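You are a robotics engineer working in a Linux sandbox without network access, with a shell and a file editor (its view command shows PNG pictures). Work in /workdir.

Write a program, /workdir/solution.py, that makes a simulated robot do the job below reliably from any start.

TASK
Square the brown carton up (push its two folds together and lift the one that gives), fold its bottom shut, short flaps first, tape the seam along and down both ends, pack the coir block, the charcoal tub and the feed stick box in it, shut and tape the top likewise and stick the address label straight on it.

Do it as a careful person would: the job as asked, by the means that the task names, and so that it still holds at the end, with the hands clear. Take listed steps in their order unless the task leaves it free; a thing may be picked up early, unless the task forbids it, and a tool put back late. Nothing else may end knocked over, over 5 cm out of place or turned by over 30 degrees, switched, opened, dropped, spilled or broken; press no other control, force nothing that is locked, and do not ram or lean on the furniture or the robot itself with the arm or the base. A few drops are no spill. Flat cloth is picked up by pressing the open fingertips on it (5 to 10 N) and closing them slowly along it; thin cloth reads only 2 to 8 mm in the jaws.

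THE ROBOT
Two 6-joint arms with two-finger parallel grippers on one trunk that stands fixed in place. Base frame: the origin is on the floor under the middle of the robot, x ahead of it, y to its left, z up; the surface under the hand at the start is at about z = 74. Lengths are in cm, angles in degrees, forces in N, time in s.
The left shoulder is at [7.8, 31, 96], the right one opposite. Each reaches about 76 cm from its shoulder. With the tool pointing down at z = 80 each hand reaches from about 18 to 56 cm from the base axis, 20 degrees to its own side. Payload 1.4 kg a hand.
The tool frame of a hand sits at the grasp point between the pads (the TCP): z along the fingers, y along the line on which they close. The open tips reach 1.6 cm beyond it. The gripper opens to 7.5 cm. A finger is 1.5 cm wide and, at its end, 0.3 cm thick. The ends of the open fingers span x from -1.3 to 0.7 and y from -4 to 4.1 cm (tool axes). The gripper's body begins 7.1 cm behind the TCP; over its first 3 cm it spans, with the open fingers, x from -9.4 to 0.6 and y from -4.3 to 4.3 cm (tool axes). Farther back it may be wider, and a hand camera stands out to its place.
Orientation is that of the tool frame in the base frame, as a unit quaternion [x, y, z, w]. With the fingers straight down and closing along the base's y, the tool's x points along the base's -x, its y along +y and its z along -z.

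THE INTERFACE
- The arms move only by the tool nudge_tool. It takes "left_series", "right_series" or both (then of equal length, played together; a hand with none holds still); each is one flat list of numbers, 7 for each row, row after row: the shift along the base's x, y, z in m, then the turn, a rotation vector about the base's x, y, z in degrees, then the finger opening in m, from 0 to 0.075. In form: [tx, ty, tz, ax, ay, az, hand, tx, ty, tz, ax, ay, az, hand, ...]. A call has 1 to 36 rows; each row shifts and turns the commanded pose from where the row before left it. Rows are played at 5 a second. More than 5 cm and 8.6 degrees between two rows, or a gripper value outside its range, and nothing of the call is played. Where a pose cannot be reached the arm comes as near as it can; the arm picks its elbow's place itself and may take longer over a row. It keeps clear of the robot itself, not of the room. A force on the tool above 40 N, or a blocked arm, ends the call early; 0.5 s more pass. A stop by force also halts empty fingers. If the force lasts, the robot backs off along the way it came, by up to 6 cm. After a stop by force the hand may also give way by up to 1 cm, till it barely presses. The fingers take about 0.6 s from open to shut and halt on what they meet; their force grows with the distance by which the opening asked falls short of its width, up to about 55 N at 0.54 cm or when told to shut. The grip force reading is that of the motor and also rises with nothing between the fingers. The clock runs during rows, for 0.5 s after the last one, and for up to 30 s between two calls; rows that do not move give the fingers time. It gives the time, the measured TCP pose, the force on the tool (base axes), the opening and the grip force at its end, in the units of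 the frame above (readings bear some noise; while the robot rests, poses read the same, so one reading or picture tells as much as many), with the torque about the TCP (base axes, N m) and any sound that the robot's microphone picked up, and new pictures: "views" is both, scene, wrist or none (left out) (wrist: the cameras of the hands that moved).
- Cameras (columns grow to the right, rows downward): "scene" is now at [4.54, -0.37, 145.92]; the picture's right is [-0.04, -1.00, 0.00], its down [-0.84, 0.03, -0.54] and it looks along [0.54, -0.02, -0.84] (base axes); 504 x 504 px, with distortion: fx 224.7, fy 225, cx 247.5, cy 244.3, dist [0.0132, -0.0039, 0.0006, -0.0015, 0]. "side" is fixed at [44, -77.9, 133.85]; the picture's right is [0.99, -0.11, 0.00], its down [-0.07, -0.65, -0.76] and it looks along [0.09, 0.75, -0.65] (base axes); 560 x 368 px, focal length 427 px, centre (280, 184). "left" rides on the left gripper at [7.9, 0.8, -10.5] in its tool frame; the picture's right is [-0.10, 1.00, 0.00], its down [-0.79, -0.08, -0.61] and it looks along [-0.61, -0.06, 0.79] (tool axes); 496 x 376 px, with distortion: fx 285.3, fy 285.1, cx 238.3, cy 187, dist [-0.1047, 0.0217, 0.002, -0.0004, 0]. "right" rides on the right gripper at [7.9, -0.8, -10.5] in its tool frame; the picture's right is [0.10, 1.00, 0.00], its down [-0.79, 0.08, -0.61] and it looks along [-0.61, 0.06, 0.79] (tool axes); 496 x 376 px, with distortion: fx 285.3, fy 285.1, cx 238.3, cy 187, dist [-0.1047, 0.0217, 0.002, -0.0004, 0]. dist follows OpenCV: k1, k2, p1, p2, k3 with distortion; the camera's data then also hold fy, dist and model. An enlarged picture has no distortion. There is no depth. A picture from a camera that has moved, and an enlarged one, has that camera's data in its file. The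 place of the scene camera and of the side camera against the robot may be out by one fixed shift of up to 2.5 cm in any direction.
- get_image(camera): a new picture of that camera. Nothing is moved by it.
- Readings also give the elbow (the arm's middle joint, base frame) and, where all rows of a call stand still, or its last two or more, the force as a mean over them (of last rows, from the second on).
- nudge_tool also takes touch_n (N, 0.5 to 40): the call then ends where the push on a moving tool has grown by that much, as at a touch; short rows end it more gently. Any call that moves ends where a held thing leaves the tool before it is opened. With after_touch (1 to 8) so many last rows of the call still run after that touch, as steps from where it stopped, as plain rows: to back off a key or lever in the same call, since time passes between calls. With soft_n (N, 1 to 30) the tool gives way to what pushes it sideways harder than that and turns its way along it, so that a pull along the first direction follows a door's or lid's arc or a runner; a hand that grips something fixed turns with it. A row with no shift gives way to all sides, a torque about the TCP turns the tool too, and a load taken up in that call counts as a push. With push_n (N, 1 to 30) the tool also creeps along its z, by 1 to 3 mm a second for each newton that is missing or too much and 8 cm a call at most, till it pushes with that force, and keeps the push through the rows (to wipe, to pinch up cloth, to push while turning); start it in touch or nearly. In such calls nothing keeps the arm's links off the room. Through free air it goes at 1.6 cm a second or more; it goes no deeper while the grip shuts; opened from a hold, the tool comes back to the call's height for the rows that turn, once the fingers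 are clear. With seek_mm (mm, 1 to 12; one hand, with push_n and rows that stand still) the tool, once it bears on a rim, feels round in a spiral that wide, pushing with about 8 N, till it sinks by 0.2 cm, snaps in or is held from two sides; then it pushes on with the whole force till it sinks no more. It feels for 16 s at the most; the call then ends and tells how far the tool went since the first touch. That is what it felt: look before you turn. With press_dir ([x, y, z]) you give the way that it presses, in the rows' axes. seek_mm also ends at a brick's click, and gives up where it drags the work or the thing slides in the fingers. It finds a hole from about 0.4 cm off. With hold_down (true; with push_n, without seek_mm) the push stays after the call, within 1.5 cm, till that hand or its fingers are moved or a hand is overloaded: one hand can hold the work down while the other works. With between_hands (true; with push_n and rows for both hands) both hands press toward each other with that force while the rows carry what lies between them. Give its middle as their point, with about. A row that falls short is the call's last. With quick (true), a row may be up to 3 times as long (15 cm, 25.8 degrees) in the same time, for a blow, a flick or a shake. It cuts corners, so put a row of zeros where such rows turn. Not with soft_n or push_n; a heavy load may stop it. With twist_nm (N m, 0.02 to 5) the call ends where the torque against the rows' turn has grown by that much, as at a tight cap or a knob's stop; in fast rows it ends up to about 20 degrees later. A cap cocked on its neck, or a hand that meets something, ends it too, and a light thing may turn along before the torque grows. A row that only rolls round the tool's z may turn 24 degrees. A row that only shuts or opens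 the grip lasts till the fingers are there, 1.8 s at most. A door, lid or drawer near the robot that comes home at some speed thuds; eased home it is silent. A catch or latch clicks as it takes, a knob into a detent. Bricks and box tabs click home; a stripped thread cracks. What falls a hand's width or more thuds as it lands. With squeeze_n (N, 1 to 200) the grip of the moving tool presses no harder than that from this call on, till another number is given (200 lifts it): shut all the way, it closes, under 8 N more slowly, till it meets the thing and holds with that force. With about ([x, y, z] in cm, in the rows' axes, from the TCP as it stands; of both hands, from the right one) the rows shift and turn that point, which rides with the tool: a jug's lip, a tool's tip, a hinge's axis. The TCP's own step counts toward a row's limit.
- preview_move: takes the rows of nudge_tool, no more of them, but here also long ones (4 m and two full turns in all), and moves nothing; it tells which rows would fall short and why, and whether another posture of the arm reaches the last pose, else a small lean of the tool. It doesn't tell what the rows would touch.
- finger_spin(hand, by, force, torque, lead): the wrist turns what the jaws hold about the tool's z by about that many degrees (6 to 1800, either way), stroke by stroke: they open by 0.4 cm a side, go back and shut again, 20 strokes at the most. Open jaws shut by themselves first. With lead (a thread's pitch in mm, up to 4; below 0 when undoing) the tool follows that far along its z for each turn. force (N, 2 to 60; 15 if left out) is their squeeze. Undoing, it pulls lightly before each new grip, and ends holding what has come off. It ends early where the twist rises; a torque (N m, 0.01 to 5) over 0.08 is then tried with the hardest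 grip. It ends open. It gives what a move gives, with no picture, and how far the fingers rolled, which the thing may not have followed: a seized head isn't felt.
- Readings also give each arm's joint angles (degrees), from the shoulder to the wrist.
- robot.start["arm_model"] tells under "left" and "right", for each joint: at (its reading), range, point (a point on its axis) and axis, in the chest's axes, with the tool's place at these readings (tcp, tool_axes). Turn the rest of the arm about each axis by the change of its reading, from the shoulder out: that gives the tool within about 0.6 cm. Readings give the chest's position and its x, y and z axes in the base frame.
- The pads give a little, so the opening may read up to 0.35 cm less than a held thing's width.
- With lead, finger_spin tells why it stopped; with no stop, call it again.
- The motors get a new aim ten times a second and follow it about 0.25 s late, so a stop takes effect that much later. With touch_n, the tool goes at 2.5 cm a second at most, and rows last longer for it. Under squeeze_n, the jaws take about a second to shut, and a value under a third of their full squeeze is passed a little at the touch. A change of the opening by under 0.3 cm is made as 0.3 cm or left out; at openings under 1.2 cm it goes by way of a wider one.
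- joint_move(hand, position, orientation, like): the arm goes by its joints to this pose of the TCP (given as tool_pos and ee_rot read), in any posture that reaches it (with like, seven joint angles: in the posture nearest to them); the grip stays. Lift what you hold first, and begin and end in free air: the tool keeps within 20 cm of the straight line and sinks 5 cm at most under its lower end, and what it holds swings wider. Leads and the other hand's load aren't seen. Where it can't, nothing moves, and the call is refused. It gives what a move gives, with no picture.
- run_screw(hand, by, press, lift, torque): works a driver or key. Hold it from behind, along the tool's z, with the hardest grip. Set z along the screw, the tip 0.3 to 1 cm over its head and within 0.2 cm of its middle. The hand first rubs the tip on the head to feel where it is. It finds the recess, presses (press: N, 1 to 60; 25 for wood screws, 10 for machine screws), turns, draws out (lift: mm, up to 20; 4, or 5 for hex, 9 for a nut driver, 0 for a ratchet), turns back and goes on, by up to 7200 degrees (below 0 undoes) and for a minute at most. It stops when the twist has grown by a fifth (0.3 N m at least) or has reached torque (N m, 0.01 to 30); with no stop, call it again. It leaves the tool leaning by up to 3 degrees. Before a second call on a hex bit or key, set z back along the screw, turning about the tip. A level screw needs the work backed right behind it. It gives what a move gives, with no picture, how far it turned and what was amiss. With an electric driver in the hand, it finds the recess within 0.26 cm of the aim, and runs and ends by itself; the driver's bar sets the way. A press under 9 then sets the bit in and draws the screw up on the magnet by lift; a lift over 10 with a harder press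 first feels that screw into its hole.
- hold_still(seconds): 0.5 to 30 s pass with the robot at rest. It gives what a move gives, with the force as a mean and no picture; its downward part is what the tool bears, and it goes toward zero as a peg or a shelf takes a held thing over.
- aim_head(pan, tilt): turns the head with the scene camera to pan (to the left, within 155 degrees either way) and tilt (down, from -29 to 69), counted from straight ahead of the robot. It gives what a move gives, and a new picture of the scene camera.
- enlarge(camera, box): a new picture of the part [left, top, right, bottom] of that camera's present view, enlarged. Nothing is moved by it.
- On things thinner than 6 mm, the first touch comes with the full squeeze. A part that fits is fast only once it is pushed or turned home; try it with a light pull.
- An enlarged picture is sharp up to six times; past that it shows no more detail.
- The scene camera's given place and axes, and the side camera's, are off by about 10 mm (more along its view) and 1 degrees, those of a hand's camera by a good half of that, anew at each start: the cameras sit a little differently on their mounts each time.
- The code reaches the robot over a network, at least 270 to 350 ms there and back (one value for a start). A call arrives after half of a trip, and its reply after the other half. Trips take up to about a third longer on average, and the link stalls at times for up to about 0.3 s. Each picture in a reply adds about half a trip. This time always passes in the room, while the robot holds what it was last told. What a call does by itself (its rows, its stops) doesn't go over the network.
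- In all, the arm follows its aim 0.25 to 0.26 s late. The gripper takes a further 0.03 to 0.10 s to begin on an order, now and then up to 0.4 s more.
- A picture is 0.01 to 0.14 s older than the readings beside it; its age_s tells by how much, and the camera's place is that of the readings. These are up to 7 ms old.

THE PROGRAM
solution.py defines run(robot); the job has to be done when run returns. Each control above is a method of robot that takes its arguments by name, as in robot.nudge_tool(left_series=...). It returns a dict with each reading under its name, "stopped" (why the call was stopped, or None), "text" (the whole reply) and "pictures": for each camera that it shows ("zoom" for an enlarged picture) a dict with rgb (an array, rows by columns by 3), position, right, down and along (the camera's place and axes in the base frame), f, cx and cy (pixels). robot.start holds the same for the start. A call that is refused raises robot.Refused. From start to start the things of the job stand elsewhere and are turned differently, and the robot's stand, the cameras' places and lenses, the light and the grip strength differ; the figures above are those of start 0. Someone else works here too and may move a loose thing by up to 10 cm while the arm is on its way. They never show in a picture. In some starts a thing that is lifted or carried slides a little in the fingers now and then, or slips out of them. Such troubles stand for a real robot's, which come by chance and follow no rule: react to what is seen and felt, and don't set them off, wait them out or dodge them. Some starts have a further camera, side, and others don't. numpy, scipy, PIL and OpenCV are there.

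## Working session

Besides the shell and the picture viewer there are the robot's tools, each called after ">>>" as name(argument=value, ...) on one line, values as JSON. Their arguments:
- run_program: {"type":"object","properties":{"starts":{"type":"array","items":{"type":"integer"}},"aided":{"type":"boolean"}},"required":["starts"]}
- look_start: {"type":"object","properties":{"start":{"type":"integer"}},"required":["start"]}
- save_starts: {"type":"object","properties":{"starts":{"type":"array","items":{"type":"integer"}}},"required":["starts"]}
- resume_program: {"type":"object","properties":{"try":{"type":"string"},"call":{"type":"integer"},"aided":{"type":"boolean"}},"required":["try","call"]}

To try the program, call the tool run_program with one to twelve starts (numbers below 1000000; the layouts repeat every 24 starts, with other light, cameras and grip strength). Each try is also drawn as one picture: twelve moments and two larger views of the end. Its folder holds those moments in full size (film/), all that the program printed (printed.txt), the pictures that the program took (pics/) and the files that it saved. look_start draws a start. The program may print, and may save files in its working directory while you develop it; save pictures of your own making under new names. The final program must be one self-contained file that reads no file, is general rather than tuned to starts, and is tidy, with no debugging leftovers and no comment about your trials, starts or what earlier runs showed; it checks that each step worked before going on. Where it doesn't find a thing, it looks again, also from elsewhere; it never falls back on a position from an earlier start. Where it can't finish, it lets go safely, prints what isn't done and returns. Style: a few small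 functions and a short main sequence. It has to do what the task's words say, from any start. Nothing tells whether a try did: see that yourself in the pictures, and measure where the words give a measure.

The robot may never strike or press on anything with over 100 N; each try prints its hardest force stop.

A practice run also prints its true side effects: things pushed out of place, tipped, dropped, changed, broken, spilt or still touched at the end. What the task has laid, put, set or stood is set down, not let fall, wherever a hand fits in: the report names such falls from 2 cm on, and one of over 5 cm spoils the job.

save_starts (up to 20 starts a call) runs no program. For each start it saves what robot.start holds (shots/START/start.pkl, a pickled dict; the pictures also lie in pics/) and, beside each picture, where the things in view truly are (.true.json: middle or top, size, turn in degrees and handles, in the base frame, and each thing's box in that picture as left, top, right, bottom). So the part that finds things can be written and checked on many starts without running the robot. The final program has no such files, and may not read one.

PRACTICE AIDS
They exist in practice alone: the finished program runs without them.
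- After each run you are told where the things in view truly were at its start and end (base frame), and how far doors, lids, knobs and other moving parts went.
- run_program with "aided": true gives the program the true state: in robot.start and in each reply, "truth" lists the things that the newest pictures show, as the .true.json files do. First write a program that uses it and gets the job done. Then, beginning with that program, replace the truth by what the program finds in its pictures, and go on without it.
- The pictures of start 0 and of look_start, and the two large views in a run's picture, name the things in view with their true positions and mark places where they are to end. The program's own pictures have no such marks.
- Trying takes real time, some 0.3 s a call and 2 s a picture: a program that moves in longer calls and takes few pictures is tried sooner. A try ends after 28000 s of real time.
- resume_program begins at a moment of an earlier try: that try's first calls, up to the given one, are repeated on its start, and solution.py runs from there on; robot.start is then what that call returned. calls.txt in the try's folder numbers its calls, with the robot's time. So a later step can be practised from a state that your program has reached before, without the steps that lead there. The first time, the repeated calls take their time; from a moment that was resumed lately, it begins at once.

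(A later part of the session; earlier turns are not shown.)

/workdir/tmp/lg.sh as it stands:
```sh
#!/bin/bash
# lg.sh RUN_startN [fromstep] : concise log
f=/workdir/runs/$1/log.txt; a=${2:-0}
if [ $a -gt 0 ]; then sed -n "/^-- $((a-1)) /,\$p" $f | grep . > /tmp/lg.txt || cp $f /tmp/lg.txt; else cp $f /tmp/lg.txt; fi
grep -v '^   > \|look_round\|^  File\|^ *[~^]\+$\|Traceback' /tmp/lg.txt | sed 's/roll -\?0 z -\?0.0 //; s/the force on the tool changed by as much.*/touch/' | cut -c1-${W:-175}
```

```bash
cd /workdir && cat src/i_turn.py src/y_main.py src/l_pack.py
```

```text
# ---------------------------------------------------------------- turning the carton over

def flap_grip(carton, flap, depth, along, skew, side):
    """The tool pose that pinches a flap at this depth from its crease, coming in its plane at a skew."""
    return carton.flap(*flap) @ Pose((depth, along, CARD / 2), tool_axes(-heading(skew), side * heading(skew + 90)))


def lying_place(job, place):
    return vec(max(49, job.edge + 15.5), place[1] + 3, 25)


def taping_place(place):
    """The carton turned further on the spot, so that the left hand can hold it out of the right arm's way."""
    return vec(*place[:2], min(36, 45.5 + place[1] / 2))


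def working_place(job):
    """Where the carton is to stand (x, y, yaw): with its seam in the gun's reach and room round it."""
    things, square = job.space.boxes(["carton", "table"]), Carton(Pose(), 90)

    def rooms(place):
        for stance in (place, taping_place(place)):
            yield things.gaps(square.moved(*stance, 90).balls()).min()
        yield things.gaps(square.moved(*lying_place(job, place), 180).balls()).min() + 3
    places = product(np.arange(max(43, job.edge + 13), 50.6, 1.5), range(-25, -14, 2), [28])
    return vec(*job.space.best(places, rooms, "make room for the carton",
                               lambda place: (place[0] + abs(place[1] + 21 - 0.4 * (place[0] - 43))) / 3, 8, -1))


def packing_place(job):
    """The working place, or one further right if that leaves too little room to take the goods."""
    goods = Boxes([box for name in SIZES for box in job.space.things[name]])
    gap = goods.gaps(Carton(Pose(), 90).moved(*job.place, 270).balls()).min()
    return job.place - Y * (7.5 - gap) * (gap < 4)


def stand_up(job, goal):
    """Raises the lying carton by its upper long flap until it stands on its top at goal (x, y, yaw)."""
    rig, space, carton, flap = job.rig, job.space, job.carton, ("back", BOTTOM)
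    start = carton.stance()
    far = ((carton.corners() - carton.middle()) @ heading(start[2])).max()

    def pivoted(tip, lift, bend):
        middle = vec(*goal[:2], 0) + heading(goal[2]) * (7.8 * sin(tip) - far * cos(tip) - 7.8)
        return vec(*middle[:2], goal[2], tip, lift, bend)
    path = [carton.moved(*state[:5]).changed(flaps={flap: state[5]}) for state in (
        *np.linspace(vec(*start, 0, -25), pivoted(62, 0.7, -12), 8),
        pivoted(70, 0.3, -13), pivoted(80, 0, -13), pivoted(90, 0.1, -14), pivoted(90, 0, -4))]
    keys = [(path[k], job.around(path[k])) for k in (11, 0, 4, 7)]
    grip = lambda state, o: flap_grip(state, flap, 5.6, *o[1:])
    entry = lambda o: Pose(grip(carton, o).pos, grip(path[0], o).axes)
    before = lambda o: drawn_back(entry(o), 3) + carton.flap(*flap).axes[:, 0] * 4
    after = lambda o: drawn_back(grip(path[-1], o), 3) + Z * 4

    def rooms(o):
        yield space.room(o[0], before(o), space.boxes(), 5)
        yield space.room(o[0], after(o), keys[0][1], 3)
        for state, boxes in keys:
            yield space.room(o[0], grip(state, o), boxes, 0.3, touch=(grip(state, o).pos, 7))
    options = product(SIDE, range(-8, 9, 4), range(-70, 71, 10), (1, -1))
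    choice = space.best(options, rooms, "stand the carton up", lambda o: abs(o[1]) / 10 + abs(o[2]) / 100)
    hand = choice[0]
    job.park(other_hand(hand))
    space.travel(hand, before(choice), width=5)
    rig.move({hand: entry(choice)}, speed=1.5, rest=1)
    confirm_carton(job)
    rig.move({hand: grip(path[0], choice)}, speed=0.5, grip=SHUT)
    job.pinch(hand)
    rig.move({hand: [grip(state, choice) for state in path[1:8]]}, speed=1.5)
    rig.move({hand: [grip(state, choice) for state in path[8:]]}, speed=0.8, rest=2)
    rig.set_grip(hand, 3)
    rig.move({hand: after(choice)}, speed=1.5)
    job.expect(path[-1])


def walk(job, states, hinge, most_roll):
    """Two fingertips take the carton by its end walls like a hinge and lead it through sixteen states."""
    rig, space, force = job.rig, job.space, 12 if job.taped else 5
    path = [job.carton.moved(*state) for state in states]
    keys = [(k, job.around(path[k])) for k in (0, 15, 7, 4, 11)]

    def pose(hand, axes, k, gap=0):
        state, rolled = path[k], min(states[k][3] - states[0][3], most_roll)
        out = state.pose.axes[:, 1] * SIDE[hand]
        point = state.pose @ hinge + out * (LENGTH / 2 + CARD + gap)
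        return touching(point, rot(Z, states[k][2]) @ rot(Y, rolled) @ axes, out)
    turns = {}
    for hand, side in SIDE.items():
        rooms = lambda axes: (space.room(hand, pose(hand, axes, k, gap), boxes, SHUT,
                                         touch=(pose(hand, axes, k) @ TIP, 6)) for gap in (0, 2.5) for k, boxes in keys)
        turns[hand] = space.best(tips_first(tool_turns(75, 15, -Y * side), Y * side), rooms, "clamp the carton",
                                 lambda axes: 2 + 2 * side * axes[1, 2], least=-0.1)

    def clamp(steps, force, gap=0, **options):
        rig.move({hand: [job.press(hand, pose(hand, turns[hand], k, gap), -path[k].pose.axes[:, 1] * side * force)
                         for k in steps] for hand, side in SIDE.items()}, **options)
    for hand in SIDE:
        space.travel(hand, pose(hand, turns[hand], 0, 2.5), width=SHUT)
    confirm_carton(job)
    clamp([0], 0, speed=0.8)
    clamp([0], force, speed=0.6, rest=1)
    clamp(range(1, 11), force, speed=2.5)
    clamp(range(11, 16), min(force, 8), speed=1.2, rest=1)
    clamp([15], 0, speed=0.6)
    clamp([15], 0, 2.5, speed=1)
    job.expect(path[-1])


def tip_over(job, goal):
    """Walks the carton over its far edge to goal (x, y, yaw)."""
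    carton, start = job.carton, job.carton.stance()
    rest = 90 * round(start[3] / 90)
    hinge, balance = {90: (vec(-3.2, 0, 3.8), 37), 180: (vec(3.3, 0, 5.9), 42)}[rest]
    far, high = ((carton.corners() - carton.middle()) @ heading(start[2])).max(), carton.middle()[2] - TABLE

    def pivoted(tip, short=0.0):
        middle = vec(*goal[:2], 0) + heading(goal[2]) * (high * sin(tip) - far * cos(tip) - high - short)
        return vec(*middle[:2], goal[2], rest + tip, np.interp(tip - balance, (-5, 0, 12), (1.2, 1.2, 0)))
    walk(job, [*np.linspace(vec(*start, 0), pivoted(balance - 4, 3), 8), pivoted(balance, 1.5),
               *(pivoted(tip) for tip in np.linspace(balance + 6, 90, 7))], hinge, balance)


def shift_to(job, goal, distance, turn):
    """Slides the standing carton to goal (x, y, yaw), unless it is within this distance and turn of it."""
    start = job.carton.stance()
    if norm(start[:2] - goal[:2]) > distance or abs(start[2] - goal[2]) > turn:
        walk(job, np.linspace(vec(*start, 0), vec(*goal, start[3], 0), 16), vec(-1, 0, 7.8), 0)
        see_carton(job)


def turn_to(job, tip):
    """Turns the carton on until it is tipped by this much: 90 is bottom up, 270 upright."""
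    for attempt in range(5):
        now = 90 * round(job.carton.stance()[3] / 90)
        if now == tip:
            return
        if not 0 <= now < tip:
            break
        if now == 0:
            square_up(job)
            job.place = working_place(job)
            stand_up(job, job.place)
        else:
            tip_over(job, lying_place(job, job.place) if now == 90 else packing_place(job))
        see_carton(job)
    raise Failed("the carton does not stand the right way up")


# ---------------------------------------------------------------- the job

def back_off(job):
    """After a step has failed: frees the hands, sets down what they hold and looks at the carton again."""
    rig = job.rig
    for hand in SIDE:
        name, grip = job.held.get(hand, (None, None))
        if name in KINDS and rig.set_grip(hand, SHUT, rest=3) < 1:
            lost = (rig.pose(hand) @ grip.inverse()).towards(job.places[name], 0.5)
            job.put(name, level(*lost.pos[:2], bearing(lost.axes[:, 0])))
            let_go(job, hand, 3)
        elif name is None and rig.width(hand) < 7:
            let_go(job, hand, min(OPEN, rig.width(hand) + 1.5))
        job.space.withdraw(hand)
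    for hand, (name, _) in list(job.held.items()):
        if name == GUN:
            leave_gun(job, job.places[GUN])
        elif name in SIZES:
            set_down(job, hand, job.places[name])
    job.park()
    if job.carton and job.seen.angle < 12 and job.carton.angle < 12:
        see_flat(job)
    elif job.carton:
        see_carton(job)


def attempt(job, step, *arguments):
    """Does a step, and after each trouble backs off and tries it anew; tells whether it got done."""
    for number in range(6):
        try:
            if number:
                back_off(job)
            step(job, *arguments)
            return True
        except (Failed, job.rig.robot.Refused) as trouble:
            print("Trouble: %s." % trouble)
    return False


STEPS = [("find the things", get_to_know),
         ("lay the tape gun ready", lay_gun_ready),
         ("square the carton up", square_up),
         ("stand it bottom up", turn_to, 90),
         ("fold the bottom's short flaps", fold_short_flaps, BOTTOM),
         ("fold the bottom's long flaps", fold_long_flaps, BOTTOM),
         ("tape the bottom", tape_seam, BOTTOM),
         ("turn the carton upright", turn_to, 270),
         ("pack the coir block", pack, COIR, 1),
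         ("pack the feed stick box", pack, FEED, -1),
         ("pack the charcoal tub", pack, TUB, 1),
         ("fold the top's short flaps", fold_short_flaps, TOP),
         ("fold the top's long flaps", fold_long_flaps, TOP),
         ("tape the top", tape_seam, TOP),
         ("put the tape gun back", put_gun_back),
         ("lay the label on", lay_label),
         ("press the label on", press_label)]


def give_up(job):
    """Sets down whatever is still held, frees the hands and puts the gun back, as far as that can be done."""
    rig = job.rig
    with suppress(Failed, rig.robot.Refused):
        back_off(job)
    for hand in list(job.held):
        with suppress(Failed, rig.robot.Refused):
            rig.feel(hand, [rig.aim(hand) + Z * (TABLE + 2 - rig.aim(hand).pos[2])], 1, 12)
            let_go(job, hand, OPEN)
            job.space.withdraw(hand)
    if GUN in job.turned:
        attempt(job, put_gun_back)


def run(robot):
    job = Job(robot)
    for number, (_, step, *arguments) in enumerate(STEPS):
        if not attempt(job, step, *arguments):
            give_up(job)
            print("Not done: %s." % "; ".join(what for what, *_ in STEPS[number:]))
            return
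    print("The parcel is packed, taped and labelled.")


# ---------------------------------------------------------------- packing

# The hand only just fits into the carton, and the short flaps need room to be overbent.
# Per thing: the grasp's offset and tilt; where along the carton it goes in and ends; its place across.
PACKING = {COIR: (2.5, 15, 0, 0, 0.6), FEED: (-2.8, 20, 5.5, 6.6, -1.7), TUB: (0, 11, 2.6, 0.9, -1.6)}
FLOOR, RIM = 0.75, 17.8


def good_grip(name, along, tilt, lean=0):
    """The tool pose on one of the goods, its camera towards the thing's x and raised by the tilt."""
    return Pose((along, 0, SIZES[name][2] - 0.3), rot(X, lean) @ tool_axes(vec(sin(tilt), 0, -cos(tilt)), X))


def good_balls(name):
    radius = SIZES[name].min() / 2
    return np.array([(*(SIZES[name] / 2 - radius) * (x, y, z) + Z * SIZES[name][2] / 2, radius + 0.3)
                     for x in (-1, 0, 1) for y in (-1, 1) for z in (-1, 1)])


def like_poses(name, pose):
    return [pose @ Pose(axes=rot(Z, yaw)) for yaw in range(0, 360, 15 if name == TUB else 180)]


def opening(name):
    return SIZES[name][1] + 2


def grasp_rooms(job, hand, name, pose):
    boxes = job.space.boxes([name])
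    yield job.space.room(hand, pose, boxes, opening(name), touch=(pose.pos - Z * 2, 3.2))
    yield job.space.room(hand, pose + Z * 6, boxes, opening(name))


def take_good(job, hand, name, pose, grip):
    job.park(other_hand(hand))
    pick_up(job, hand, name, pose, grip, good_balls(name), SIZES[name][1], opening(name), 16)


def let_go(job, hand, width):
    job.rig.set_grip(hand, width, squeeze_n=200)
    job.release(hand)


def set_down(job, hand, place):
    name, grip = job.held[hand]
    job.space.travel(hand, place @ grip + Z * 6, speed=3)
    job.rig.move({hand: place @ grip + Z * (0.1 + 2 * abs(grip.axes[2, 1]))}, speed=0.8, rest=1)
    let_go(job, hand, opening(name))
    job.put(name, place)
    job.rig.move({hand: place @ grip + Z * 6}, speed=1.5)
    job.park(hand)
    locate(job, name)


def table_room(job, name, place, lift=0):
    """The room round one of the goods at a place, up to the other things and to where the table is known to be."""
    leftmost = max((home @ box @ (CUBE * half))[:, 1].max() for thing, home in job.homes.items()
                   for box, half in KINDS[thing].boxes)
    balls = carried(place + Z * lift, good_balls(name))
    return min(job.space.boxes([name, "table"]).gaps(balls).min() - 0.5,
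               (balls[:, 0] - balls[:, 3]).min() - job.edge, leftmost - balls[:, 1].max())


def near_places(job, name):
    """Free places on the table where the right hand could take one of the goods as packing needs."""
    grip, rated = good_grip(name, *PACKING[name][:2]), []
    for x, y, yaw in product(np.arange(job.edge + 4, 54, 2), range(12, -16, -2), range(0, 360, 20)):
        place = level(x, y, yaw)
        if job.rig.arms["right"].joints(place @ grip)[1] > 3 and table_room(job, name, place) > 0.6:
            rated.append((min(2.2, table_room(job, name, place), *grasp_rooms(job, "right", name, place @ grip)), place))
    best = max([1.0] + [room for room, _ in rated])
    return [place for room, place in rated if room > best - 0.4]


def drag_clear(job, name):
    """A fingertip presses on one of the goods and draws it out of a place where the fingers can't get round it."""
    rig, space, start = job.rig, job.space, job.places[name]
    room = lambda shift, lift: table_room(job, name, start + shift, lift)
    shifts = [heading(angle) * length for angle, length in product(range(0, 360, 15), (3, 5, 7))]
    shift = space.best(shifts, lambda shift: (room(shift, 0) + 2, room(shift, 4), 9 * (room(shift / 2, 0) - min(1, room(0, 0))) + 6),
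                       "draw the %s clear" % name, lambda shift: norm(shift) / 10, 6)
    way = lambda axes: [touching(start @ (Z * SIZES[name][2]) + shift * part, axes, Z) for part in (0, 0.5, 1)]
    boxes = space.boxes([name])
    hand, axes = space.best(product(SIDE, tips_first(tool_turns(48, 12))),
                            lambda o: (space.room(o[0], pose, boxes, SHUT) for pose in way(o[1])),
                            "draw the %s clear" % name, lambda o: 3 + 3 * o[1][2, 2])
    job.park(other_hand(hand))
    space.travel(hand, drawn_back(way(axes)[0], 2), width=SHUT)
    lower = rig.touch(hand, axes[:, 2], 3.5).pos - way(axes)[0].pos
    rig.move({hand: [job.press(hand, pose + Z * lower[2], unit(shift) * pull - Z * 6)
                     for pose, pull in zip(way(axes), (0, 3, 3))]}, speed=0.6, rest=1)
    rig.move({hand: [rig.pose(hand), rig.pose(hand) + Z * 3]}, speed=1)
    job.put(name, start + shift)
    job.park(hand)
    locate(job, name)


def bring_near(job, name):
    """Sets one of the goods down where the right hand can take it as packing needs."""
    grasps = [(hand, pose, good_grip(name, 0, tilt, lean), abs(tilt + 10) / 60 + abs(lean) / 25) for hand, pose, tilt, lean
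              in product(SIDE, like_poses(name, job.places[name]), range(-55, 11, 8), range(-16, 17, 8))]
    grasps = [(*o[:3], o[3] - min(1.5, *grasp_rooms(job, o[0], name, o[1] @ o[2]))) for o in grasps
              if all(room > 0.5 for room in grasp_rooms(job, o[0], name, o[1] @ o[2]))]
    if not grasps:
        return drag_clear(job, name)
    free = near_places(job, name)
    places = [end for place in free[::1 + len(free) // 30] for end in like_poses(name, place)[::2 if name == TUB else 1]]
    (hand, pose, grip, _), place = job.space.best(
        product(sorted(grasps, key=lambda o: o[3])[:40], places), lambda o: grasp_rooms(job, o[0][0], name, o[1] @ o[0][2]),
        "bring the %s near" % name, lambda o: o[0][3] + norm(o[1].pos - o[0][1].pos) / 60, 1.5)
    take_good(job, hand, name, pose, grip)
    set_down(job, hand, place)


def lean_inside(across, more=0):
    """Leans the hand so that its wrist motor keeps clear of the far flap."""
    return rot(Y, -3.5 * (across + 2.7) - more)


def way_in(carton, name, side, slant):
    """The thing's poses from above the flaps down to its place; side is the end that the hand's camera faces."""
    _, _, entry, end, across = PACKING[name]
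    floor, (_, width, height) = level(*carton.stance()[:3]), SIZES[name]
    stops = [(entry, 0, RIM + 2, slant), (entry, 0, RIM - height, slant / 2), (entry, 0, RIM - height - 5, 0),
             (entry, across, FLOOR + 4.5, 0), (entry, across, FLOOR + 0.9, 0), (end, across, FLOOR + 0.6, 0),
             (end, across, FLOOR, 0)]
    return [floor @ placed(vec(a, s * side, z + height + abs(lean_inside(a, more)[0, 2]) * width / 2),
                           lean_inside(a, more) @ rot(Z, 90 * side), Z * height) for s, a, z, more in stops]


def push_aside(job, side):
    """The shut fingers, still inside the carton, push the coir block against the far wall."""
    floor = level(*job.carton.stance()[:3])
    axes = rot(Z, 90 * side) @ good_grip(COIR, 0, 7).axes
    at = lambda across, height: floor @ Pose((across, 1.2 * side, FLOOR + height), lean_inside(across) @ axes)
    job.rig.move({"right": at(0, 6.5)}, speed=1.5)
    job.rig.set_grip("right", SHUT)
    job.rig.feel("right", [at(-3.6, 6.5), at(-3.6, 3), at(1.8, 3)], 1, 15)
    job.rig.move({"right": [job.rig.pose("right").towards(at(-3.6, 3), 0.25) + Z / 2, at(0, 6.5)]}, speed=1)


def pack(job, name, side):
    rig, space, grip = job.rig, job.space, good_grip(name, *PACKING[name][:2])
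    rooms = lambda pose: grasp_rooms(job, "right", name, pose @ grip)
    locate(job, name)
    for enough in (1, 0.6, 0.3):
        if max(min(rooms(pose)) for pose in like_poses(name, job.places[name])) < enough:
            bring_near(job, name)
    pose = space.best(like_poses(name, job.places[name]), rooms, "take the " + name)
    take_good(job, "right", name, pose, grip)
    width, boxes = SIZES[name][1] + 0.9, space.boxes()
    slant = space.best(range(0, 41, 6), lambda slant: (space.room("right", pose @ grip, boxes, width)
                                                       for pose in way_in(job.carton, name, side, slant)[:2]),
                       "pack the " + name, lambda slant: slant / 40, 1.2, -0.2)
    way = [pose @ grip for pose in way_in(job.carton, name, side, slant)]
    space.travel("right", way[0], speed=3, rest=1)
    confirm_carton(job)
    if not rig.feel("right", way[1:], 1, 15) and rig.pose("right").pos[2] > way[-1].pos[2] + 1.5:
        raise Failed("the %s did not go down into the carton" % name)
    if abs(rig.width("right") - SIZES[name][1]) > 0.6:
        raise Failed("the %s slipped" % name)
    let_go(job, "right", width)
    rig.move({"right": way[-1] + Z * 2.5}, speed=1.5)
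    if name == COIR:
        push_aside(job, side)
    rig.move({"right": way[2::-1]}, speed=1.5)
    see_carton(job)
```

```bash
cd /workdir && cat src/g_job.py src/e_plan.py src/f_carton.py src/g_a_things.py; tmp/lg.sh 086_start28 13 | tail -50
```

```text
# ---------------------------------------------------------------- the job's state

PARK = {"left": Pose((24, 42, 99), DOWN), "right": Pose((20, -57, 100), rot(Z, -45) @ DOWN)}


def other_hand(hand):
    return "left" if hand == "right" else "right"


def touching(point, axes, normal, width=SHUT):
    """The pose with these axes whose fingertips just touch the plane through a point."""
    pose = placed(point, axes, TIP)
    balls = carried(pose, hand_balls(width)[:2 * len(FINGER)])
    return pose - normal * ((balls[:, :3] - point) @ normal - balls[:, 3]).min()


def tips_first(turns, normal=Z):
    """Those tool axes with which the fingertips touch a plane first, not the fingers' sloping backs."""
    return [axes for axes in turns if (touching(0 * Z, axes, normal) @ TIP) @ normal < 0.5]


def drawn_back(pose, distance):
    return pose @ Pose(-Z * distance)


class Job:
    """The robot and what it knows of the things."""

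    def __init__(self, robot):
        self.rig = Rig(robot)
        self.space = Space(self.rig)
        self.places, self.held, self.turned, self.edge = {}, {}, set(), 19.0
        self.carton, self.seen, self.taped = None, None, set()

    def expect(self, carton):
        self.carton = carton
        self.space.things["carton"] = carton.boxes()

    def put(self, name, pose):
        self.places[name] = pose
        self.space.things[name] = [(pose @ box, half) for box, half in KINDS[name].boxes]

    def hold(self, hand, name, grip, balls):
        """Notes that a hand has taken a thing; grip is the tool's pose in the thing's frame."""
        self.space.things.pop(name, None)
        self.held[hand] = name, grip
        self.space.loads[hand] = carried(grip.inverse(), balls)

    def release(self, hand):
        self.held.pop(hand, None)
        self.space.loads[hand] = np.zeros((0, 4))

    def around(self, carton, without=(), more=()):
        """The obstacles, with the carton as given."""
        return self.space.boxes(["carton"], carton.boxes(without) + list(more))

    def park(self, *hands):
        for hand in hands or SIDE:
            if self.rig.read(hand).gap(PARK[hand])[0] > 4:
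                self.space.travel(hand, self.rig.arms[hand].true(PARK[hand]), slack=0.7)

    def pinch(self, hand):
        if not 0.12 < self.rig.set_grip(hand, SHUT) < 0.6:
            raise Failed("the %s hand did not get hold of the flap" % hand)

    def press(self, hand, pose, force, at=TIP):
        return self.rig.arms[hand].pressing(pose, force, at)

    def hidden(self, view, point, carton=True):
        """Marks where the arms or the carton may stand between the camera and a point."""
        nearer = lambda at: norm(at - view.camera.pos) < norm(point - view.camera.pos) + 1
        balls = np.vstack([self.space.balls(hand, self.rig.pose(hand), load=False) for hand in SIDE])
        boxes = self.space.things.get("carton", []) if carton else []
        return covered(view, [ball for ball in balls if nearer(ball[:3])], [box for box in boxes if nearer(box[0].pos)])

# ---------------------------------------------------------------- keeping clear of things

FINGER = np.array([(x, y, z, r) for xs, y, z, r in (
    ((0.45, -0.15), 0.1, 1.38, 0.22), ((0.35, -0.9), 0.15, 0.5, 0.33), ((0.3, -0.9, -2.1), 0.25, -0.6, 0.4),
    ((0.15, -1.6, -3.3), 0.45, -2, 0.55), ((-0.1, -2.6, -5), 0.8, -3.5, 0.8),
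    ((-0.4, -3, -5.5, -8.2), 1.2, -5.2, 1.15)) for x in xs])
PALM = np.array([(x, y, -7.25, 1.15) for x in (-0.2, -3.1, -6, -8.9) for y in (-2.9, 0, 2.9)]
                + [(-4.4, 0, -10.5, 3.1), (-4.4, 0, -13.5, 3.1), (1, 0, -11, 1.6), (4.5, 0, -11.5, 1.6),
                   (8.2, -1.3, -11.8, 2), (8.2, 1.3, -11.8, 2)])
LINK_RADII = vec(3.3, 3.3, 3.3, 4.1, 4.1, 4.3, 4, 4, 4, 4, 5, 4, 4, 4)
STAND = [(Pose((-3, 0, 70)), vec(17, 45, 19.3)), (Pose((0, 0, 120)), vec(5, 5, 32))]


def carried(pose, balls):
    return np.column_stack([pose @ balls[:, :3], balls[:, 3]])


def hand_balls(width):
    finger = FINGER + (0, width / 2, 0, 0)
    return np.vstack([finger, finger * (1, -1, 1, 1), PALM])


def link_balls(arm, q):
    shoulder, elbow, joint, centre, _ = arm_links(arm.hand, q + arm.offsets)
    motor = unit(cross(centre - joint, heading(q[0] + 90)))
    points = [centre + 6 * motor, centre + 3.5 * motor, (centre + joint) / 2 + 4.5 * motor, centre, (centre + joint) / 2,
              *np.linspace(joint, elbow, 6), *np.linspace(elbow, shoulder, 6)[1:4]]
    return np.column_stack([arm.base @ points, LINK_RADII])


def ball_gap(these, those):
    apart = np.linalg.norm(these[:, None, :3] - those[None, :, :3], axis=2)
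    return (apart - these[:, 3:] - those[:, 3]).min()


class Boxes:
    """Obstacles, each a pose and its half sizes."""

    def __init__(self, boxes):
        self.pos = np.array([pose.pos for pose, _ in boxes])[:, None]
        self.axes = np.array([pose.axes for pose, _ in boxes])
        self.half = np.array([half for _, half in boxes])[:, None]

    def gaps(self, balls):
        out = abs((balls[:, :3] - self.pos) @ self.axes) - self.half
        return (np.linalg.norm(np.maximum(out, 0), axis=2) + np.minimum(out.max(2), 0)).min(0) - balls[:, 3]


def tool_turns(max_tilt=90, step=15, about=-Z):
    """Tool axes that point within max_tilt of a direction, with the camera on every side."""
    frame = tool_axes(about, X if abs(about[0]) < 0.9 else Z)
    return [frame @ rot(heading(side), tilt) @ rot(Z, roll)
            for tilt in np.arange(0, max_tilt + 1, step)
            for side in np.linspace(0, 360, max(1, round(360 * sin(tilt) / step)), endpoint=False)
            for roll in np.arange(0, 360, 1.5 * step)]


def stopovers(first, last):
    """Joint angles to try on the way from one posture to another: none, then the arm raised, then any nearby."""
    inside = lambda q: np.clip(q, JOINT_LOW + 10, JOINT_HIGH - 10)
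    yield first
    for lift in (10, 20, 30, 42):
        for q in (first, last):
            yield inside(q + vec(0, -1, 0, 1, 0, 0) * min(lift, q[1] + 15))
    random = np.random.default_rng(0)
    for attempt in range(500):
        spread = vec(12, 12, 12, 18, 18, 18) * min(0.4 + attempt / 50, 2.5)
        yield inside(first + (last - first) * random.uniform(-0.1, 1.1) + spread * random.normal(size=6) - (0, 12, 0, -8, 0, 0))


class Space:
    """Knows what stands in the room, rates hand poses by the room they leave and finds ways between them."""

    def __init__(self, rig):
        self.rig, self.stand = rig, Boxes(STAND)
        self.things = {"table": [(Pose((90, 0, TABLE - 20)), vec(80, 120, 20))]}
        self.loads = {hand: np.zeros((0, 4)) for hand in SIDE}

    def boxes(self, without=(), more=()):
        return Boxes([box for name, boxes in self.things.items() if name not in without for box in boxes] + list(more))

    def balls(self, hand, pose=None, width=None, q=None, load=True):
        pose = pose or self.rig.aim(hand)
        width = self.rig.width(hand) if width is None else width
        q = self.rig.arms[hand].joints(pose)[0] if q is None else q
        return np.vstack([carried(pose, np.vstack([hand_balls(width), self.loads[hand][:None if load else 0]])),
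                          link_balls(self.rig.arms[hand], q)])

    def other(self, hand):
        return self.balls("left" if hand == "right" else "right")

    def room(self, hand, pose, boxes, width=None, other=None, touch=None):
        """The least of the pose's margins, in cm; touch = (point, radius) marks the part that is meant to touch."""
        q, margin = self.rig.arms[hand].joints(pose)
        if margin < 0:
            return margin / 5
        balls = self.balls(hand, pose, width, q)
        gaps = boxes.gaps(balls)
        if touch is not None:
            gaps += 3 * np.clip(1.5 - np.linalg.norm(balls[:, :3] - touch[0], axis=1) / touch[1], 0, 1)
        apart = 9 if other is None else ball_gap(balls, other) - 1.5
        return min(margin / 5, gaps.min(), self.stand.gaps(balls[:-2]).min() - 1.5, apart)

    @staticmethod
    def best(options, rooms, what, cost=lambda option: 0, enough=2.0, least=0.2):
        """The option with the most room for its cost; rooms(option) yields its margins one by one."""
        chosen, top = None, -np.inf
        for option in sorted(options, key=cost):
            price, room = cost(option), enough
            if enough - price <= top:
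                break
            for margin in rooms(option):
                room = min(room, margin)
                if room < least or room - price <= top:
                    break
            else:
                chosen, top = option, room - price
        if chosen is None:
            raise NoWay("found no way to " + what)
        return chosen

    def way(self, hand, goal, width=None):
        """A free way by the joints from where the hand is to the goal."""
        arm, start, boxes, other = self.rig.arms[hand], self.rig.aim(hand), self.boxes(), self.other(hand)
        room = lambda pose: self.room(hand, pose, boxes, width, other)
        ends = [(pose, room(pose)) for pose in (start, goal)]

        def leg(a, b):
            poses = [arm.pose_at(q) for q in np.linspace(a, b, int(abs(b - a).max() / 4) + 2)[1:]]
            needed = lambda pose: min(1.8, *(at - 0.15 + 0.12 * norm(pose.pos - end.pos) for end, at in ends))
            return poses if all(room(pose) >= needed(pose) for pose in poses[::-1]) else None

        first, last = arm.joints(start)[0], arm.joints(goal)[0]
        trees = [[(first, [])], [(last, [])]]
        for middle in stopovers(first, last):
            links = []
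            for tree in trees:
                q, path = min(tree, key=lambda node: norm(node[0] - middle))
                links.append(leg(q, middle))
                if links[-1]:
                    tree.append((middle, path + links[-1]))
            if all(links):
                return trees[0][-1][1] + trees[1][-1][1][-2::-1] + [goal]
        raise Failed("found no free way for the %s hand" % hand)

    def travel(self, hand, goal, width=None, speed=4.5, rest=0, slack=2.0):
        """Takes the hand to within slack of the goal; its opening changes on the way, where there is the most room."""
        before = self.rig.width(hand)
        way = self.way(hand, goal, before if width is None else max(before, width))
        legs = [(way, width, rest)]
        if width is not None and abs(width - before) > 0.5:
            boxes = self.boxes()
            rooms = [min(4, boxes.gaps(self.balls(hand, pose)).min()) for pose in [self.rig.aim(hand)] + way[:-1]]
            split = int(np.argmax(rooms))
            legs = [(way[:split], None, 0), (way[split:], width, rest)]
        for poses, grip, rows in legs:
            if poses:
                self.rig.move({hand: poses}, speed=speed, grip=grip, rest=rows)
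        if self.rig.pose(hand).gap(goal)[0] > slack and norm(self.rig.force(hand)) < 12:
            self.rig.sent[hand] = self.rig.read(hand)
            self.rig.move({hand: goal}, rest=rest)
        if self.rig.pose(hand).gap(goal)[0] > 3:
            raise Failed("the %s hand did not get where it was sent" % hand)

    def withdraw(self, hand):
        """Takes a hand out of a tight place, upwards or back along its fingers, whichever is freer."""
        start, boxes, ways = self.rig.pose(hand), self.boxes(), []
        room = lambda pose: self.room(hand, pose, boxes)
        for direction in (Z, -start.axes[:, 2], unit(Z - start.axes[:, 2])):
            ways.append([start])
            while room(ways[-1][-1]) < 2 and len(ways[-1]) < 14 and self.rig.arms[hand].joints(ways[-1][-1])[1] > 3:
                ways[-1].append(ways[-1][-1] + direction * 1.5)
        self.rig.move({hand: max(ways, key=lambda way: sum(min(0.3, room(pose)) - 0.4 for pose in way) + room(way[-1]))}, speed=1.5)

# ---------------------------------------------------------------- the carton

LENGTH, WIDTH, HEIGHT, CARD = 22.0, 15.0, 10.2, 0.3
LONG, SHORT = ("front", "back"), ("left", "right")
BOTTOM, TOP = -1, 1
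CUBE = np.array([(x, y, z) for x in (-1, 1) for y in (-1, 1) for z in (-1, 1)])


class Carton:
    """Its own x runs from bottom to top, y from the right wall to the left one, z from the front wall to the back."""

    def __init__(self, pose, angle=2.0, flaps=None):
        self.pose, self.angle = pose, angle
        self.flaps = dict(flaps or {(wall, end): 0.0 for wall in LONG + SHORT for end in (BOTTOM, TOP)})

    def changed(self, pose=None, angle=None, flaps=()):
        return Carton(pose or self.pose, self.angle if angle is None else angle, {**self.flaps, **dict(flaps)})

    def wall(self, name):
        """The middle of a wall's inner face, with x to the top and z outwards."""
        slant = WIDTH / 2 * vec(0, -cos(self.angle), sin(self.angle))
        across = vec(0, sin(self.angle), cos(self.angle))
        middle, out = {"front": (0 * Z, -Z), "back": (2 * slant, Z), "left": (slant + Y * LENGTH / 2, across),
                       "right": (slant - Y * LENGTH / 2, -across)}[name]
        return self.pose @ Pose(middle + Z * CARD, np.column_stack([X, cross(out, X), out]))

    def flap(self, name, end, angle=None):
        """The middle of a flap's crease, with x along the flap to its free edge and z outwards."""
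        angle = self.flaps[name, end] if angle is None else angle
        crease = HEIGHT / 2 - (0.4 if name in SHORT else 0)
        return self.wall(name) @ placed(vec(end * crease, 0, CARD / 2), rot(Z, 90 - 90 * end) @ rot(Y, angle), Z * CARD / 2)

    def panels(self):
        panels = {}
        for name, span, depth in [(name, LENGTH, 7.6) for name in LONG] + [(name, WIDTH, 7.6) for name in SHORT]:
            height = HEIGHT / 2 - (0.4 if name in SHORT else 0)
            panels[name] = self.wall(name) @ Pose(Z * CARD / 2), vec(height, (span + CARD) / 2, CARD / 2)
            for end in (BOTTOM, TOP):
                panels[name, end] = (self.flap(name, end) @ Pose((depth / 2, 0, CARD / 2)),
                                     vec(depth / 2, span / 2 - 0.35, CARD / 2))
        return panels

    def boxes(self, without=()):
        return [box for name, box in self.panels().items() if name not in without]

    def balls(self):
        grid = np.array(list(product(np.linspace(-1, 1, 3), np.linspace(-1, 1, 7), [0])))
        return np.vstack([carried(pose, np.column_stack([grid * half, grid[:, 2] + 0.3])) for pose, half in self.boxes()])

    def corners(self):
        return np.vstack([pose @ (CUBE * half) for pose, half in self.boxes()])

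    def middle(self):
        return (self.wall("front").pos + self.wall("back").pos) / 2

    def moved(self, x, y, yaw, tip, lift=0.0):
        """The carton with its middle over (x, y), tipped away from the robot by `tip` degrees and resting on the table."""
        turned = self.changed(Pose(axes=rot(Z, yaw) @ rot(Y, tip)))
        shift = vec(x, y, TABLE + lift) - vec(*turned.middle()[:2], turned.corners()[:, 2].min())
        return turned.changed(turned.pose + shift)

    def stance(self):
        """Where its middle is, how it is turned and how far it is tipped."""
        yaw = bearing(self.pose.axes[:, 1]) - 90
        up = rot(Z, -yaw) @ self.pose.axes[:, 2]
        return vec(*self.middle()[:2], yaw, wrap(np.degrees(np.arctan2(up[0], up[2])) - 135) + 135)


# ---------------------------------------------------------------- the other things

COIR, FEED, TUB, GUN, LABEL = "coir block", "feed stick box", "charcoal tub", "tape gun", "address label"
SIZES = {COIR: vec(10, 5.2, 3.6), FEED: vec(8.5, 4.8, 3), TUB: vec(5.2, 5.2, 5.6)}
ROLL, ROLLER = vec(3.75, 0.95, 2.9), vec(14.2, -5.1, 3)
LABEL_HALF = vec(5.7, 3.8, 0)

# How a thing looks, how it may be turned, the height of its frame, the boxes that it takes up, and its upper edges.
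Kind = namedtuple("Kind", "shape yaws z boxes rim")


def rim_of(*parts):
    """The edges round the upper faces of boxes and drums."""
    loops = [cv2.convexHull(np.float32(part[:, :2]))[:, 0] @ np.eye(2, 3) + Z * part[:, 2].max() for part in parts]
    return Edges([(a, b, cross(b - a, Z)) for loop in loops for a, b in zip(loop, np.roll(loop, -1, 0))])


def good_kind(name, shape, yaws=range(0, 180, 30)):
    return Kind(shape, yaws, TABLE, [(Pose(Z * SIZES[name][2] / 2), SIZES[name] / 2)],
                rim_of(np.vstack([points for points, _ in shape])))


GUN_SHAPE = [(drum_points(*ROLL[:2], 5.4, 0.4, 5.4), "rust"), (drum_points(*ROLL[:2], 3.8, 5.4, 5.6), "green"),
             (box_points((-15.3, -2.8, 1.4), (-2.2, -0.6, 4.6)), "green")]
KINDS = {
    COIR: good_kind(COIR, [(box_points((low, -2.6, 0), (high, 2.6, 3.6)), colour)
                           for low, high, colour in ((-5, -2.7, "rust"), (2.7, 5, "rust"), (-2.7, 2.7, "plain"))]),
    FEED: good_kind(FEED, [(box_points((-4.25, -2.4, 0), (4.25, 2.4, 3)), "yellow")]),
    TUB: good_kind(TUB, [(drum_points(0, 0, 2.6, 0, 5.6), "dark")], [0]),
    GUN: Kind(GUN_SHAPE, range(-30, 121, 30), TABLE,
              [(Pose(ROLL, rot(Z, angle)), vec(5, 2.1, 2.9)) for angle in (0, 45, 90, 135)]
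              + [(Pose((-8.75, -1.7, 3)), vec(6.55, 1.1, 1.6)), (Pose((13.5, -4.3, 2.9)), vec(2, 2, 2.9))],
              rim_of(*(points for points, _ in GUN_SHAPE))),
    LABEL: Kind([(box_points((-3.3, -6, -7.5), (8.5, 6, 0)), "dark"), (box_points(-LABEL_HALF, LABEL_HALF), "plain")],
                range(-45, 46, 30), TABLE + 7.5,
                [(Pose((2.6, 0, -3.75)), vec(5.9, 6, 3.75)), (Pose((-4.5, 0, -0.15)), vec(1.2, 3.8, 0.25))],
                rim_of(box_points(-LABEL_HALF, LABEL_HALF)))}
FLAT = Kind([(box_points((-12.7, -26, 0), (12.7, 11, 0.8)), "card")], range(-60, 61, 20), TABLE, [], FLAT_EDGES)
-- 12 fold the top's long flaps done, call 505, t 1782, real 2740
    locate:1107  tape g P(36.6,-64.1,74.0;33) err [-0.1  0.2] -2
    confirm:1141  tape g P(36.9,-64.8,74.0;36) err [ 0.2 -0.5] 1
    confirm:1141  tape g P(37.0,-64.7,74.0;36) err [ 0.3 -0.4] 1
    bear 1 calls [-2.  3. 26.]
    saw C[ 42.4 -26.4  33.6 270. ] ang 85 bb=90 fb=90 lb=90 rb=90 bt=90 ft=90 lt=91 rt=80 q0.88  err [-0.2 -0.1  0.4  0. ] ang -2 rt 80/90
    bear 2 calls [-2.  4. 23.]
    strip  . [-0.8] . r . r . r . . r . [+0.0] rr [-0.3] r [?] r [+0.0] rr [+0.1] rr . r . . . . r r | S .
    locate:1107  tape g P(36.6,-64.2,74.0;34) err [-0.2  0.3] -2
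    saw C[ 42.4 -26.5  33.2 270. ] ang 87 bb=90 fb=90 lb=90 rb=90 bt=88 ft=89 lt=91 rt=80 q0.92  err [-0.1 -0.1  0.2 -0. ] ang -0 rt 80/90
    tape seen (np.True_, np.True_)
-- 13 tape the top done, call 571, t 1956, real 3214
    locate:1107  tape g P(36.7,-64.3,74.0;34) err [-0.1  0.2] -2
    confirm:1141  tape g P(38.2,-64.0,74.0;35) err [1.4 0.5] -1
    again P(38.2,-64.0,74.0;35) None
Trouble: the tape gun was not under the hand.
    saw C[ 42.5 -26.5  33.2 270. ] ang 87 bb=90 fb=90 lb=90 rb=90 bt=90 ft=90 lt=90 rt=90 q0.92  err [-0.1 -0.1  0.2 -0. ] ang -0 
    locate:1107  tape g P(36.7,-64.3,74.0;34) err [-0.1  0.2] -2
    confirm:1141  tape g P(38.3,-64.0,74.0;35) err [1.5 0.5] -1
    again P(38.3,-64.0,74.0;35) None
Trouble: the tape gun was not under the hand.
    saw C[ 42.5 -26.5  33.2 270. ] ang 87 bb=90 fb=90 lb=90 rb=90 bt=90 ft=90 lt=90 rt=90 q0.91  err [-0.1 -0.2  0.2 -0. ] ang -1 
    locate:1107  tape g P(36.6,-64.3,74.0;33) err [-0.2  0.2] -3
    again P(36.6,-64.3,74.0;33) None
Trouble: the tape gun was not under the hand.
    saw C[ 42.5 -26.4  33.  270. ] ang 87 bb=90 fb=90 lb=90 rb=90 bt=90 ft=90 lt=90 rt=90 q0.92  err [-0.1 -0.1  0.1 -0. ] ang -1 
    locate:1107  tape g P(36.6,-64.3,74.0;35) err [-0.2  0.2] -1
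    confirm:1141  tape g P(38.2,-64.0,74.0;35) err [1.4 0.5] -1
    again P(38.2,-64.0,74.0;35) None
Trouble: the tape gun was not under the hand.
    saw C[ 42.5 -26.5  33.8 270. ] ang 89 bb=90 fb=90 lb=90 rb=90 bt=90 ft=90 lt=90 rt=90 q0.94  err [-0.  -0.1  0.8 -0. ] ang +1 
    locate:1107  tape g P(36.7,-64.3,74.0;33) err [-0.1  0.2] -3
    again P(36.7,-64.3,74.0;33) None
Trouble: the tape gun was not under the hand.
    saw C[ 42.5 -26.5  33.8 270. ] ang 89 bb=90 fb=90 lb=90 rb=90 bt=90 ft=90 lt=90 rt=90 q0.94  err [-0.1 -0.1  0.8 -0. ] ang +1 
    locate:1107  tape g P(36.7,-64.4,74.0;35) err [-0.1  0.1] -1
    confirm:1141  tape g P(38.3,-63.8,74.0;36) err [1.5 0.7] -0
    again P(38.3,-63.8,74.0;36) None
Trouble: the tape gun was not under the hand.
    elif not attempt(job,globals()[step.__name__],*args): raise Failed('gave up')
sol.Failed: gave up
```

```bash
cd /workdir && ls old; for d in old/src_08*; do echo $d; grep -n "gun_grip(\*\|range(-10" $d/k_tape.py | head -8; done; cat tmp/e.py; cat src/harness.py
```

```text
cam.py
dev0.py
kin.py
rec.py
src_071
src_073
src_074
src_083
src_086
old/src_083
214:    top = np.array([(0, along, 0) for along in np.arange(-10, 10.1, 1.25)])
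old/src_086
46:    grips = [grip for grip in product(range(-10, 51, 10), (-5, -6.5, -8), (-1, 1), (0, -14, 14, -24, 24))
47:             if min(grip_rooms(job, job.places[GUN], gun_grip(*grip))) > 0.2]
48:    rooms = lambda o: chain(grip_rooms(job, places[o[0]], gun_grip(*o[1:4])), grip_rooms(job, job.places[GUN], gun_grip(*o[1:])))
51:    take_gun(job, gun_grip(*grip))
52:    job.hold("right", GUN, gun_grip(*grip[:3]), GUN_BALLS)
241:    top = np.array([(0, along, 0) for along in np.arange(-10, 10.1, 1.25)])

def dry_hooks(g):
    st={'n':0}
    def seen(job): st['n']+=1; return st['n']>1
    g.update(tape_shows=lambda *a:(True,True),label_is_seen=seen,bear_down=lambda job,pose,a,f:job.rig.move({'left':job.press('left',pose,-Z*25)}),extra=lambda job:0)
_tis=tape_shows
def tape_shows(job,seam):
    r=_tis(job,seam); log('    tape seen',r); return r
_bd=bear_down
def bear_down(job,pose,asked,force):
    n=job.rig.robot.n; _bd(job,pose,asked,force); log('    bear',job.rig.robot.n-n,'calls',job.rig.force('left').round(0))
def extra(job):
    if _LAST<16: return
    seam=seam_frame(job.carton,TOP); S=job.space
    for h,s in SIDE.items():
        tgt=seam@vec(0,11.3*s,-5); B=S.boxes(); O=S.other(h)
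        opts=[(seam@vec(a,(11.3+d)*s,z),k) for a in(-8,0,8) for d in(14,20,25) for z in(8,14,20) for k in range(0,360,30)]
        P=lambda o: looking_pose(h,o[0],tgt,heading(o[1]))
        try:
            o=_best(opts,lambda o:[S.room(h,P(o),B,OPEN,O)],'look',lambda o:2-2*abs(unit(o[0]-tgt)@seam.axes[:,1]),3,2)
            S.travel(h,P(o),width=OPEN,rest=1); TAG[0]='end'; job.rig.look(h); job.park(h)
        except Failed as e: log('no look',e)

_roll=Strip.roll; _centre=Strip.centre
def _roll2(s,*p,**k):
    t=_roll(s,*p,**k); h=''.join(l for l in t.splitlines() if 'heard' in l); h=h.replace('heard:','').replace('rip','r').replace('snap','S').replace(' ','').replace(',','') or '.'
    s.txt=getattr(s,'txt','')+' '+h
    TRACE.append('      roll %s -> %s F%s %s'%(np.array(p[-1]).round(1),(s.aim.inverse()@(s.rig.pose('right')@(TAPING_GRIP.inverse()@ROLLER))).round(1),(s.rig.force('right')@s.seam.axes).round(0),h)); return t
def _centre2(s):
    a,b=s.aim.pos,s.seam.pos; _centre(s); d=(a-s.aim.pos)@s.seam.axes[:,0]; e=(s.seam.pos-b)@s.seam.axes[:,0]; s.txt+=(' [%+.1f'%d if d else ' [?')+('s%+.1f]'%e if abs(e)>.25 else ']'); TRACE.append('      centre %.2f'%d)
Strip.roll=_roll2; Strip.centre=_centre2
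_cut=Strip.cut
def _cut2(s):
    s.txt+=' |'; _cut(s); log('    strip',s.txt)
Strip.cut=_cut2
_mv=Rig.move
def _mv2(s,ways,*a,**k):
    jam=_sys._getframe(1).f_code.co_name=='push_flaps' and k.get('rest')==4 and _sys._getframe(1).f_locals['force']==0
    try: return _mv(s,ways,*a,**k)
    finally:
        if jam and not globals().get('DRY') and (s.state['stopped'] or max(norm(s.force(h)) for h in SIDE)>14):
            log('    JAM',[s.force(h).round(0) for h in SIDE]); t=TAG[0]; TAG[0]='jam'; s.zoom(around_point(JOB[0].carton.middle()+Z*5,14)); s.look('left'); s.look('right'); TAG[0]=t
Rig.move=_mv2

import pickle as _pk, traceback as _tb, types as _ty
class _Count:
    def __init__(s,robot,n,start): s._r=robot; s.n=n; s.start=start; s.Refused=robot.Refused
    def __getattr__(s,name):
        def call(**kw):
            s.n+=1; return getattr(s._r,name)(**kw)
        return call
def _reg():
    m=_ty.ModuleType('sol'); _sys.modules['sol']=m
    for k,v in list(globals().items()):
        if isinstance(v,type) and v.__module__ in(__name__,'builtins','sol') and k[0].isupper() and k!='Rotation':
            try: v.__module__='sol'; setattr(m,k,v)
            except TypeError: pass
def run(robot):
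    _reg(); t0=time.time()
    if _RESUME:
        n,start,job=_pk.load(open(_RESUME,'rb')); r=_Count(robot,n,start); job.rig.robot=r; job.rig.state=robot.start if 'left_tool_pos' in robot.start else job.rig.state
    else:
        r=_Count(robot,0,robot.start); job=Job(r)
    if LABEL in job.places: _put(job,LABEL,job.places[LABEL])
    JOB[0]=job; end='ok'; k=-1
    globals()['print']=log
    try:
        for k in range(_FIRST,_LAST+1):
            what,step,*args=STEPS[k]; TAG[0]=str(k)
            if _ONCE: globals()[step.__name__](job,*args)
            elif not attempt(job,globals()[step.__name__],*args): raise Failed('gave up')
            job.rig.robot=None; _pk.dump((r.n,r.start,job),open('ck_%d.pkl'%k,'wb')); job.rig.robot=r
            log('-- %d %s done, call %d, t %.0f, real %.0f'%(k,what,r.n,job.rig.state['t'],time.time()-t0))
        if 'extra' in globals(): extra(job)
    except Exception as e:
        end='FAILED %r'%e; log(_tb.format_exc()[-700:])
    del globals()['print']
    if not DRY: _pk.dump(VIEWS,open('views.pkl','wb'))
    open('log.txt','w').write('\n'.join(LOG)+'\n'); open('trace.txt','w').write('\n'.join(TRACE)+'\n')
    print('step',k,end,'troubles',sum(l.startswith('Trouble') for l in LOG),'real %.0f'%(time.time()-t0))
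```

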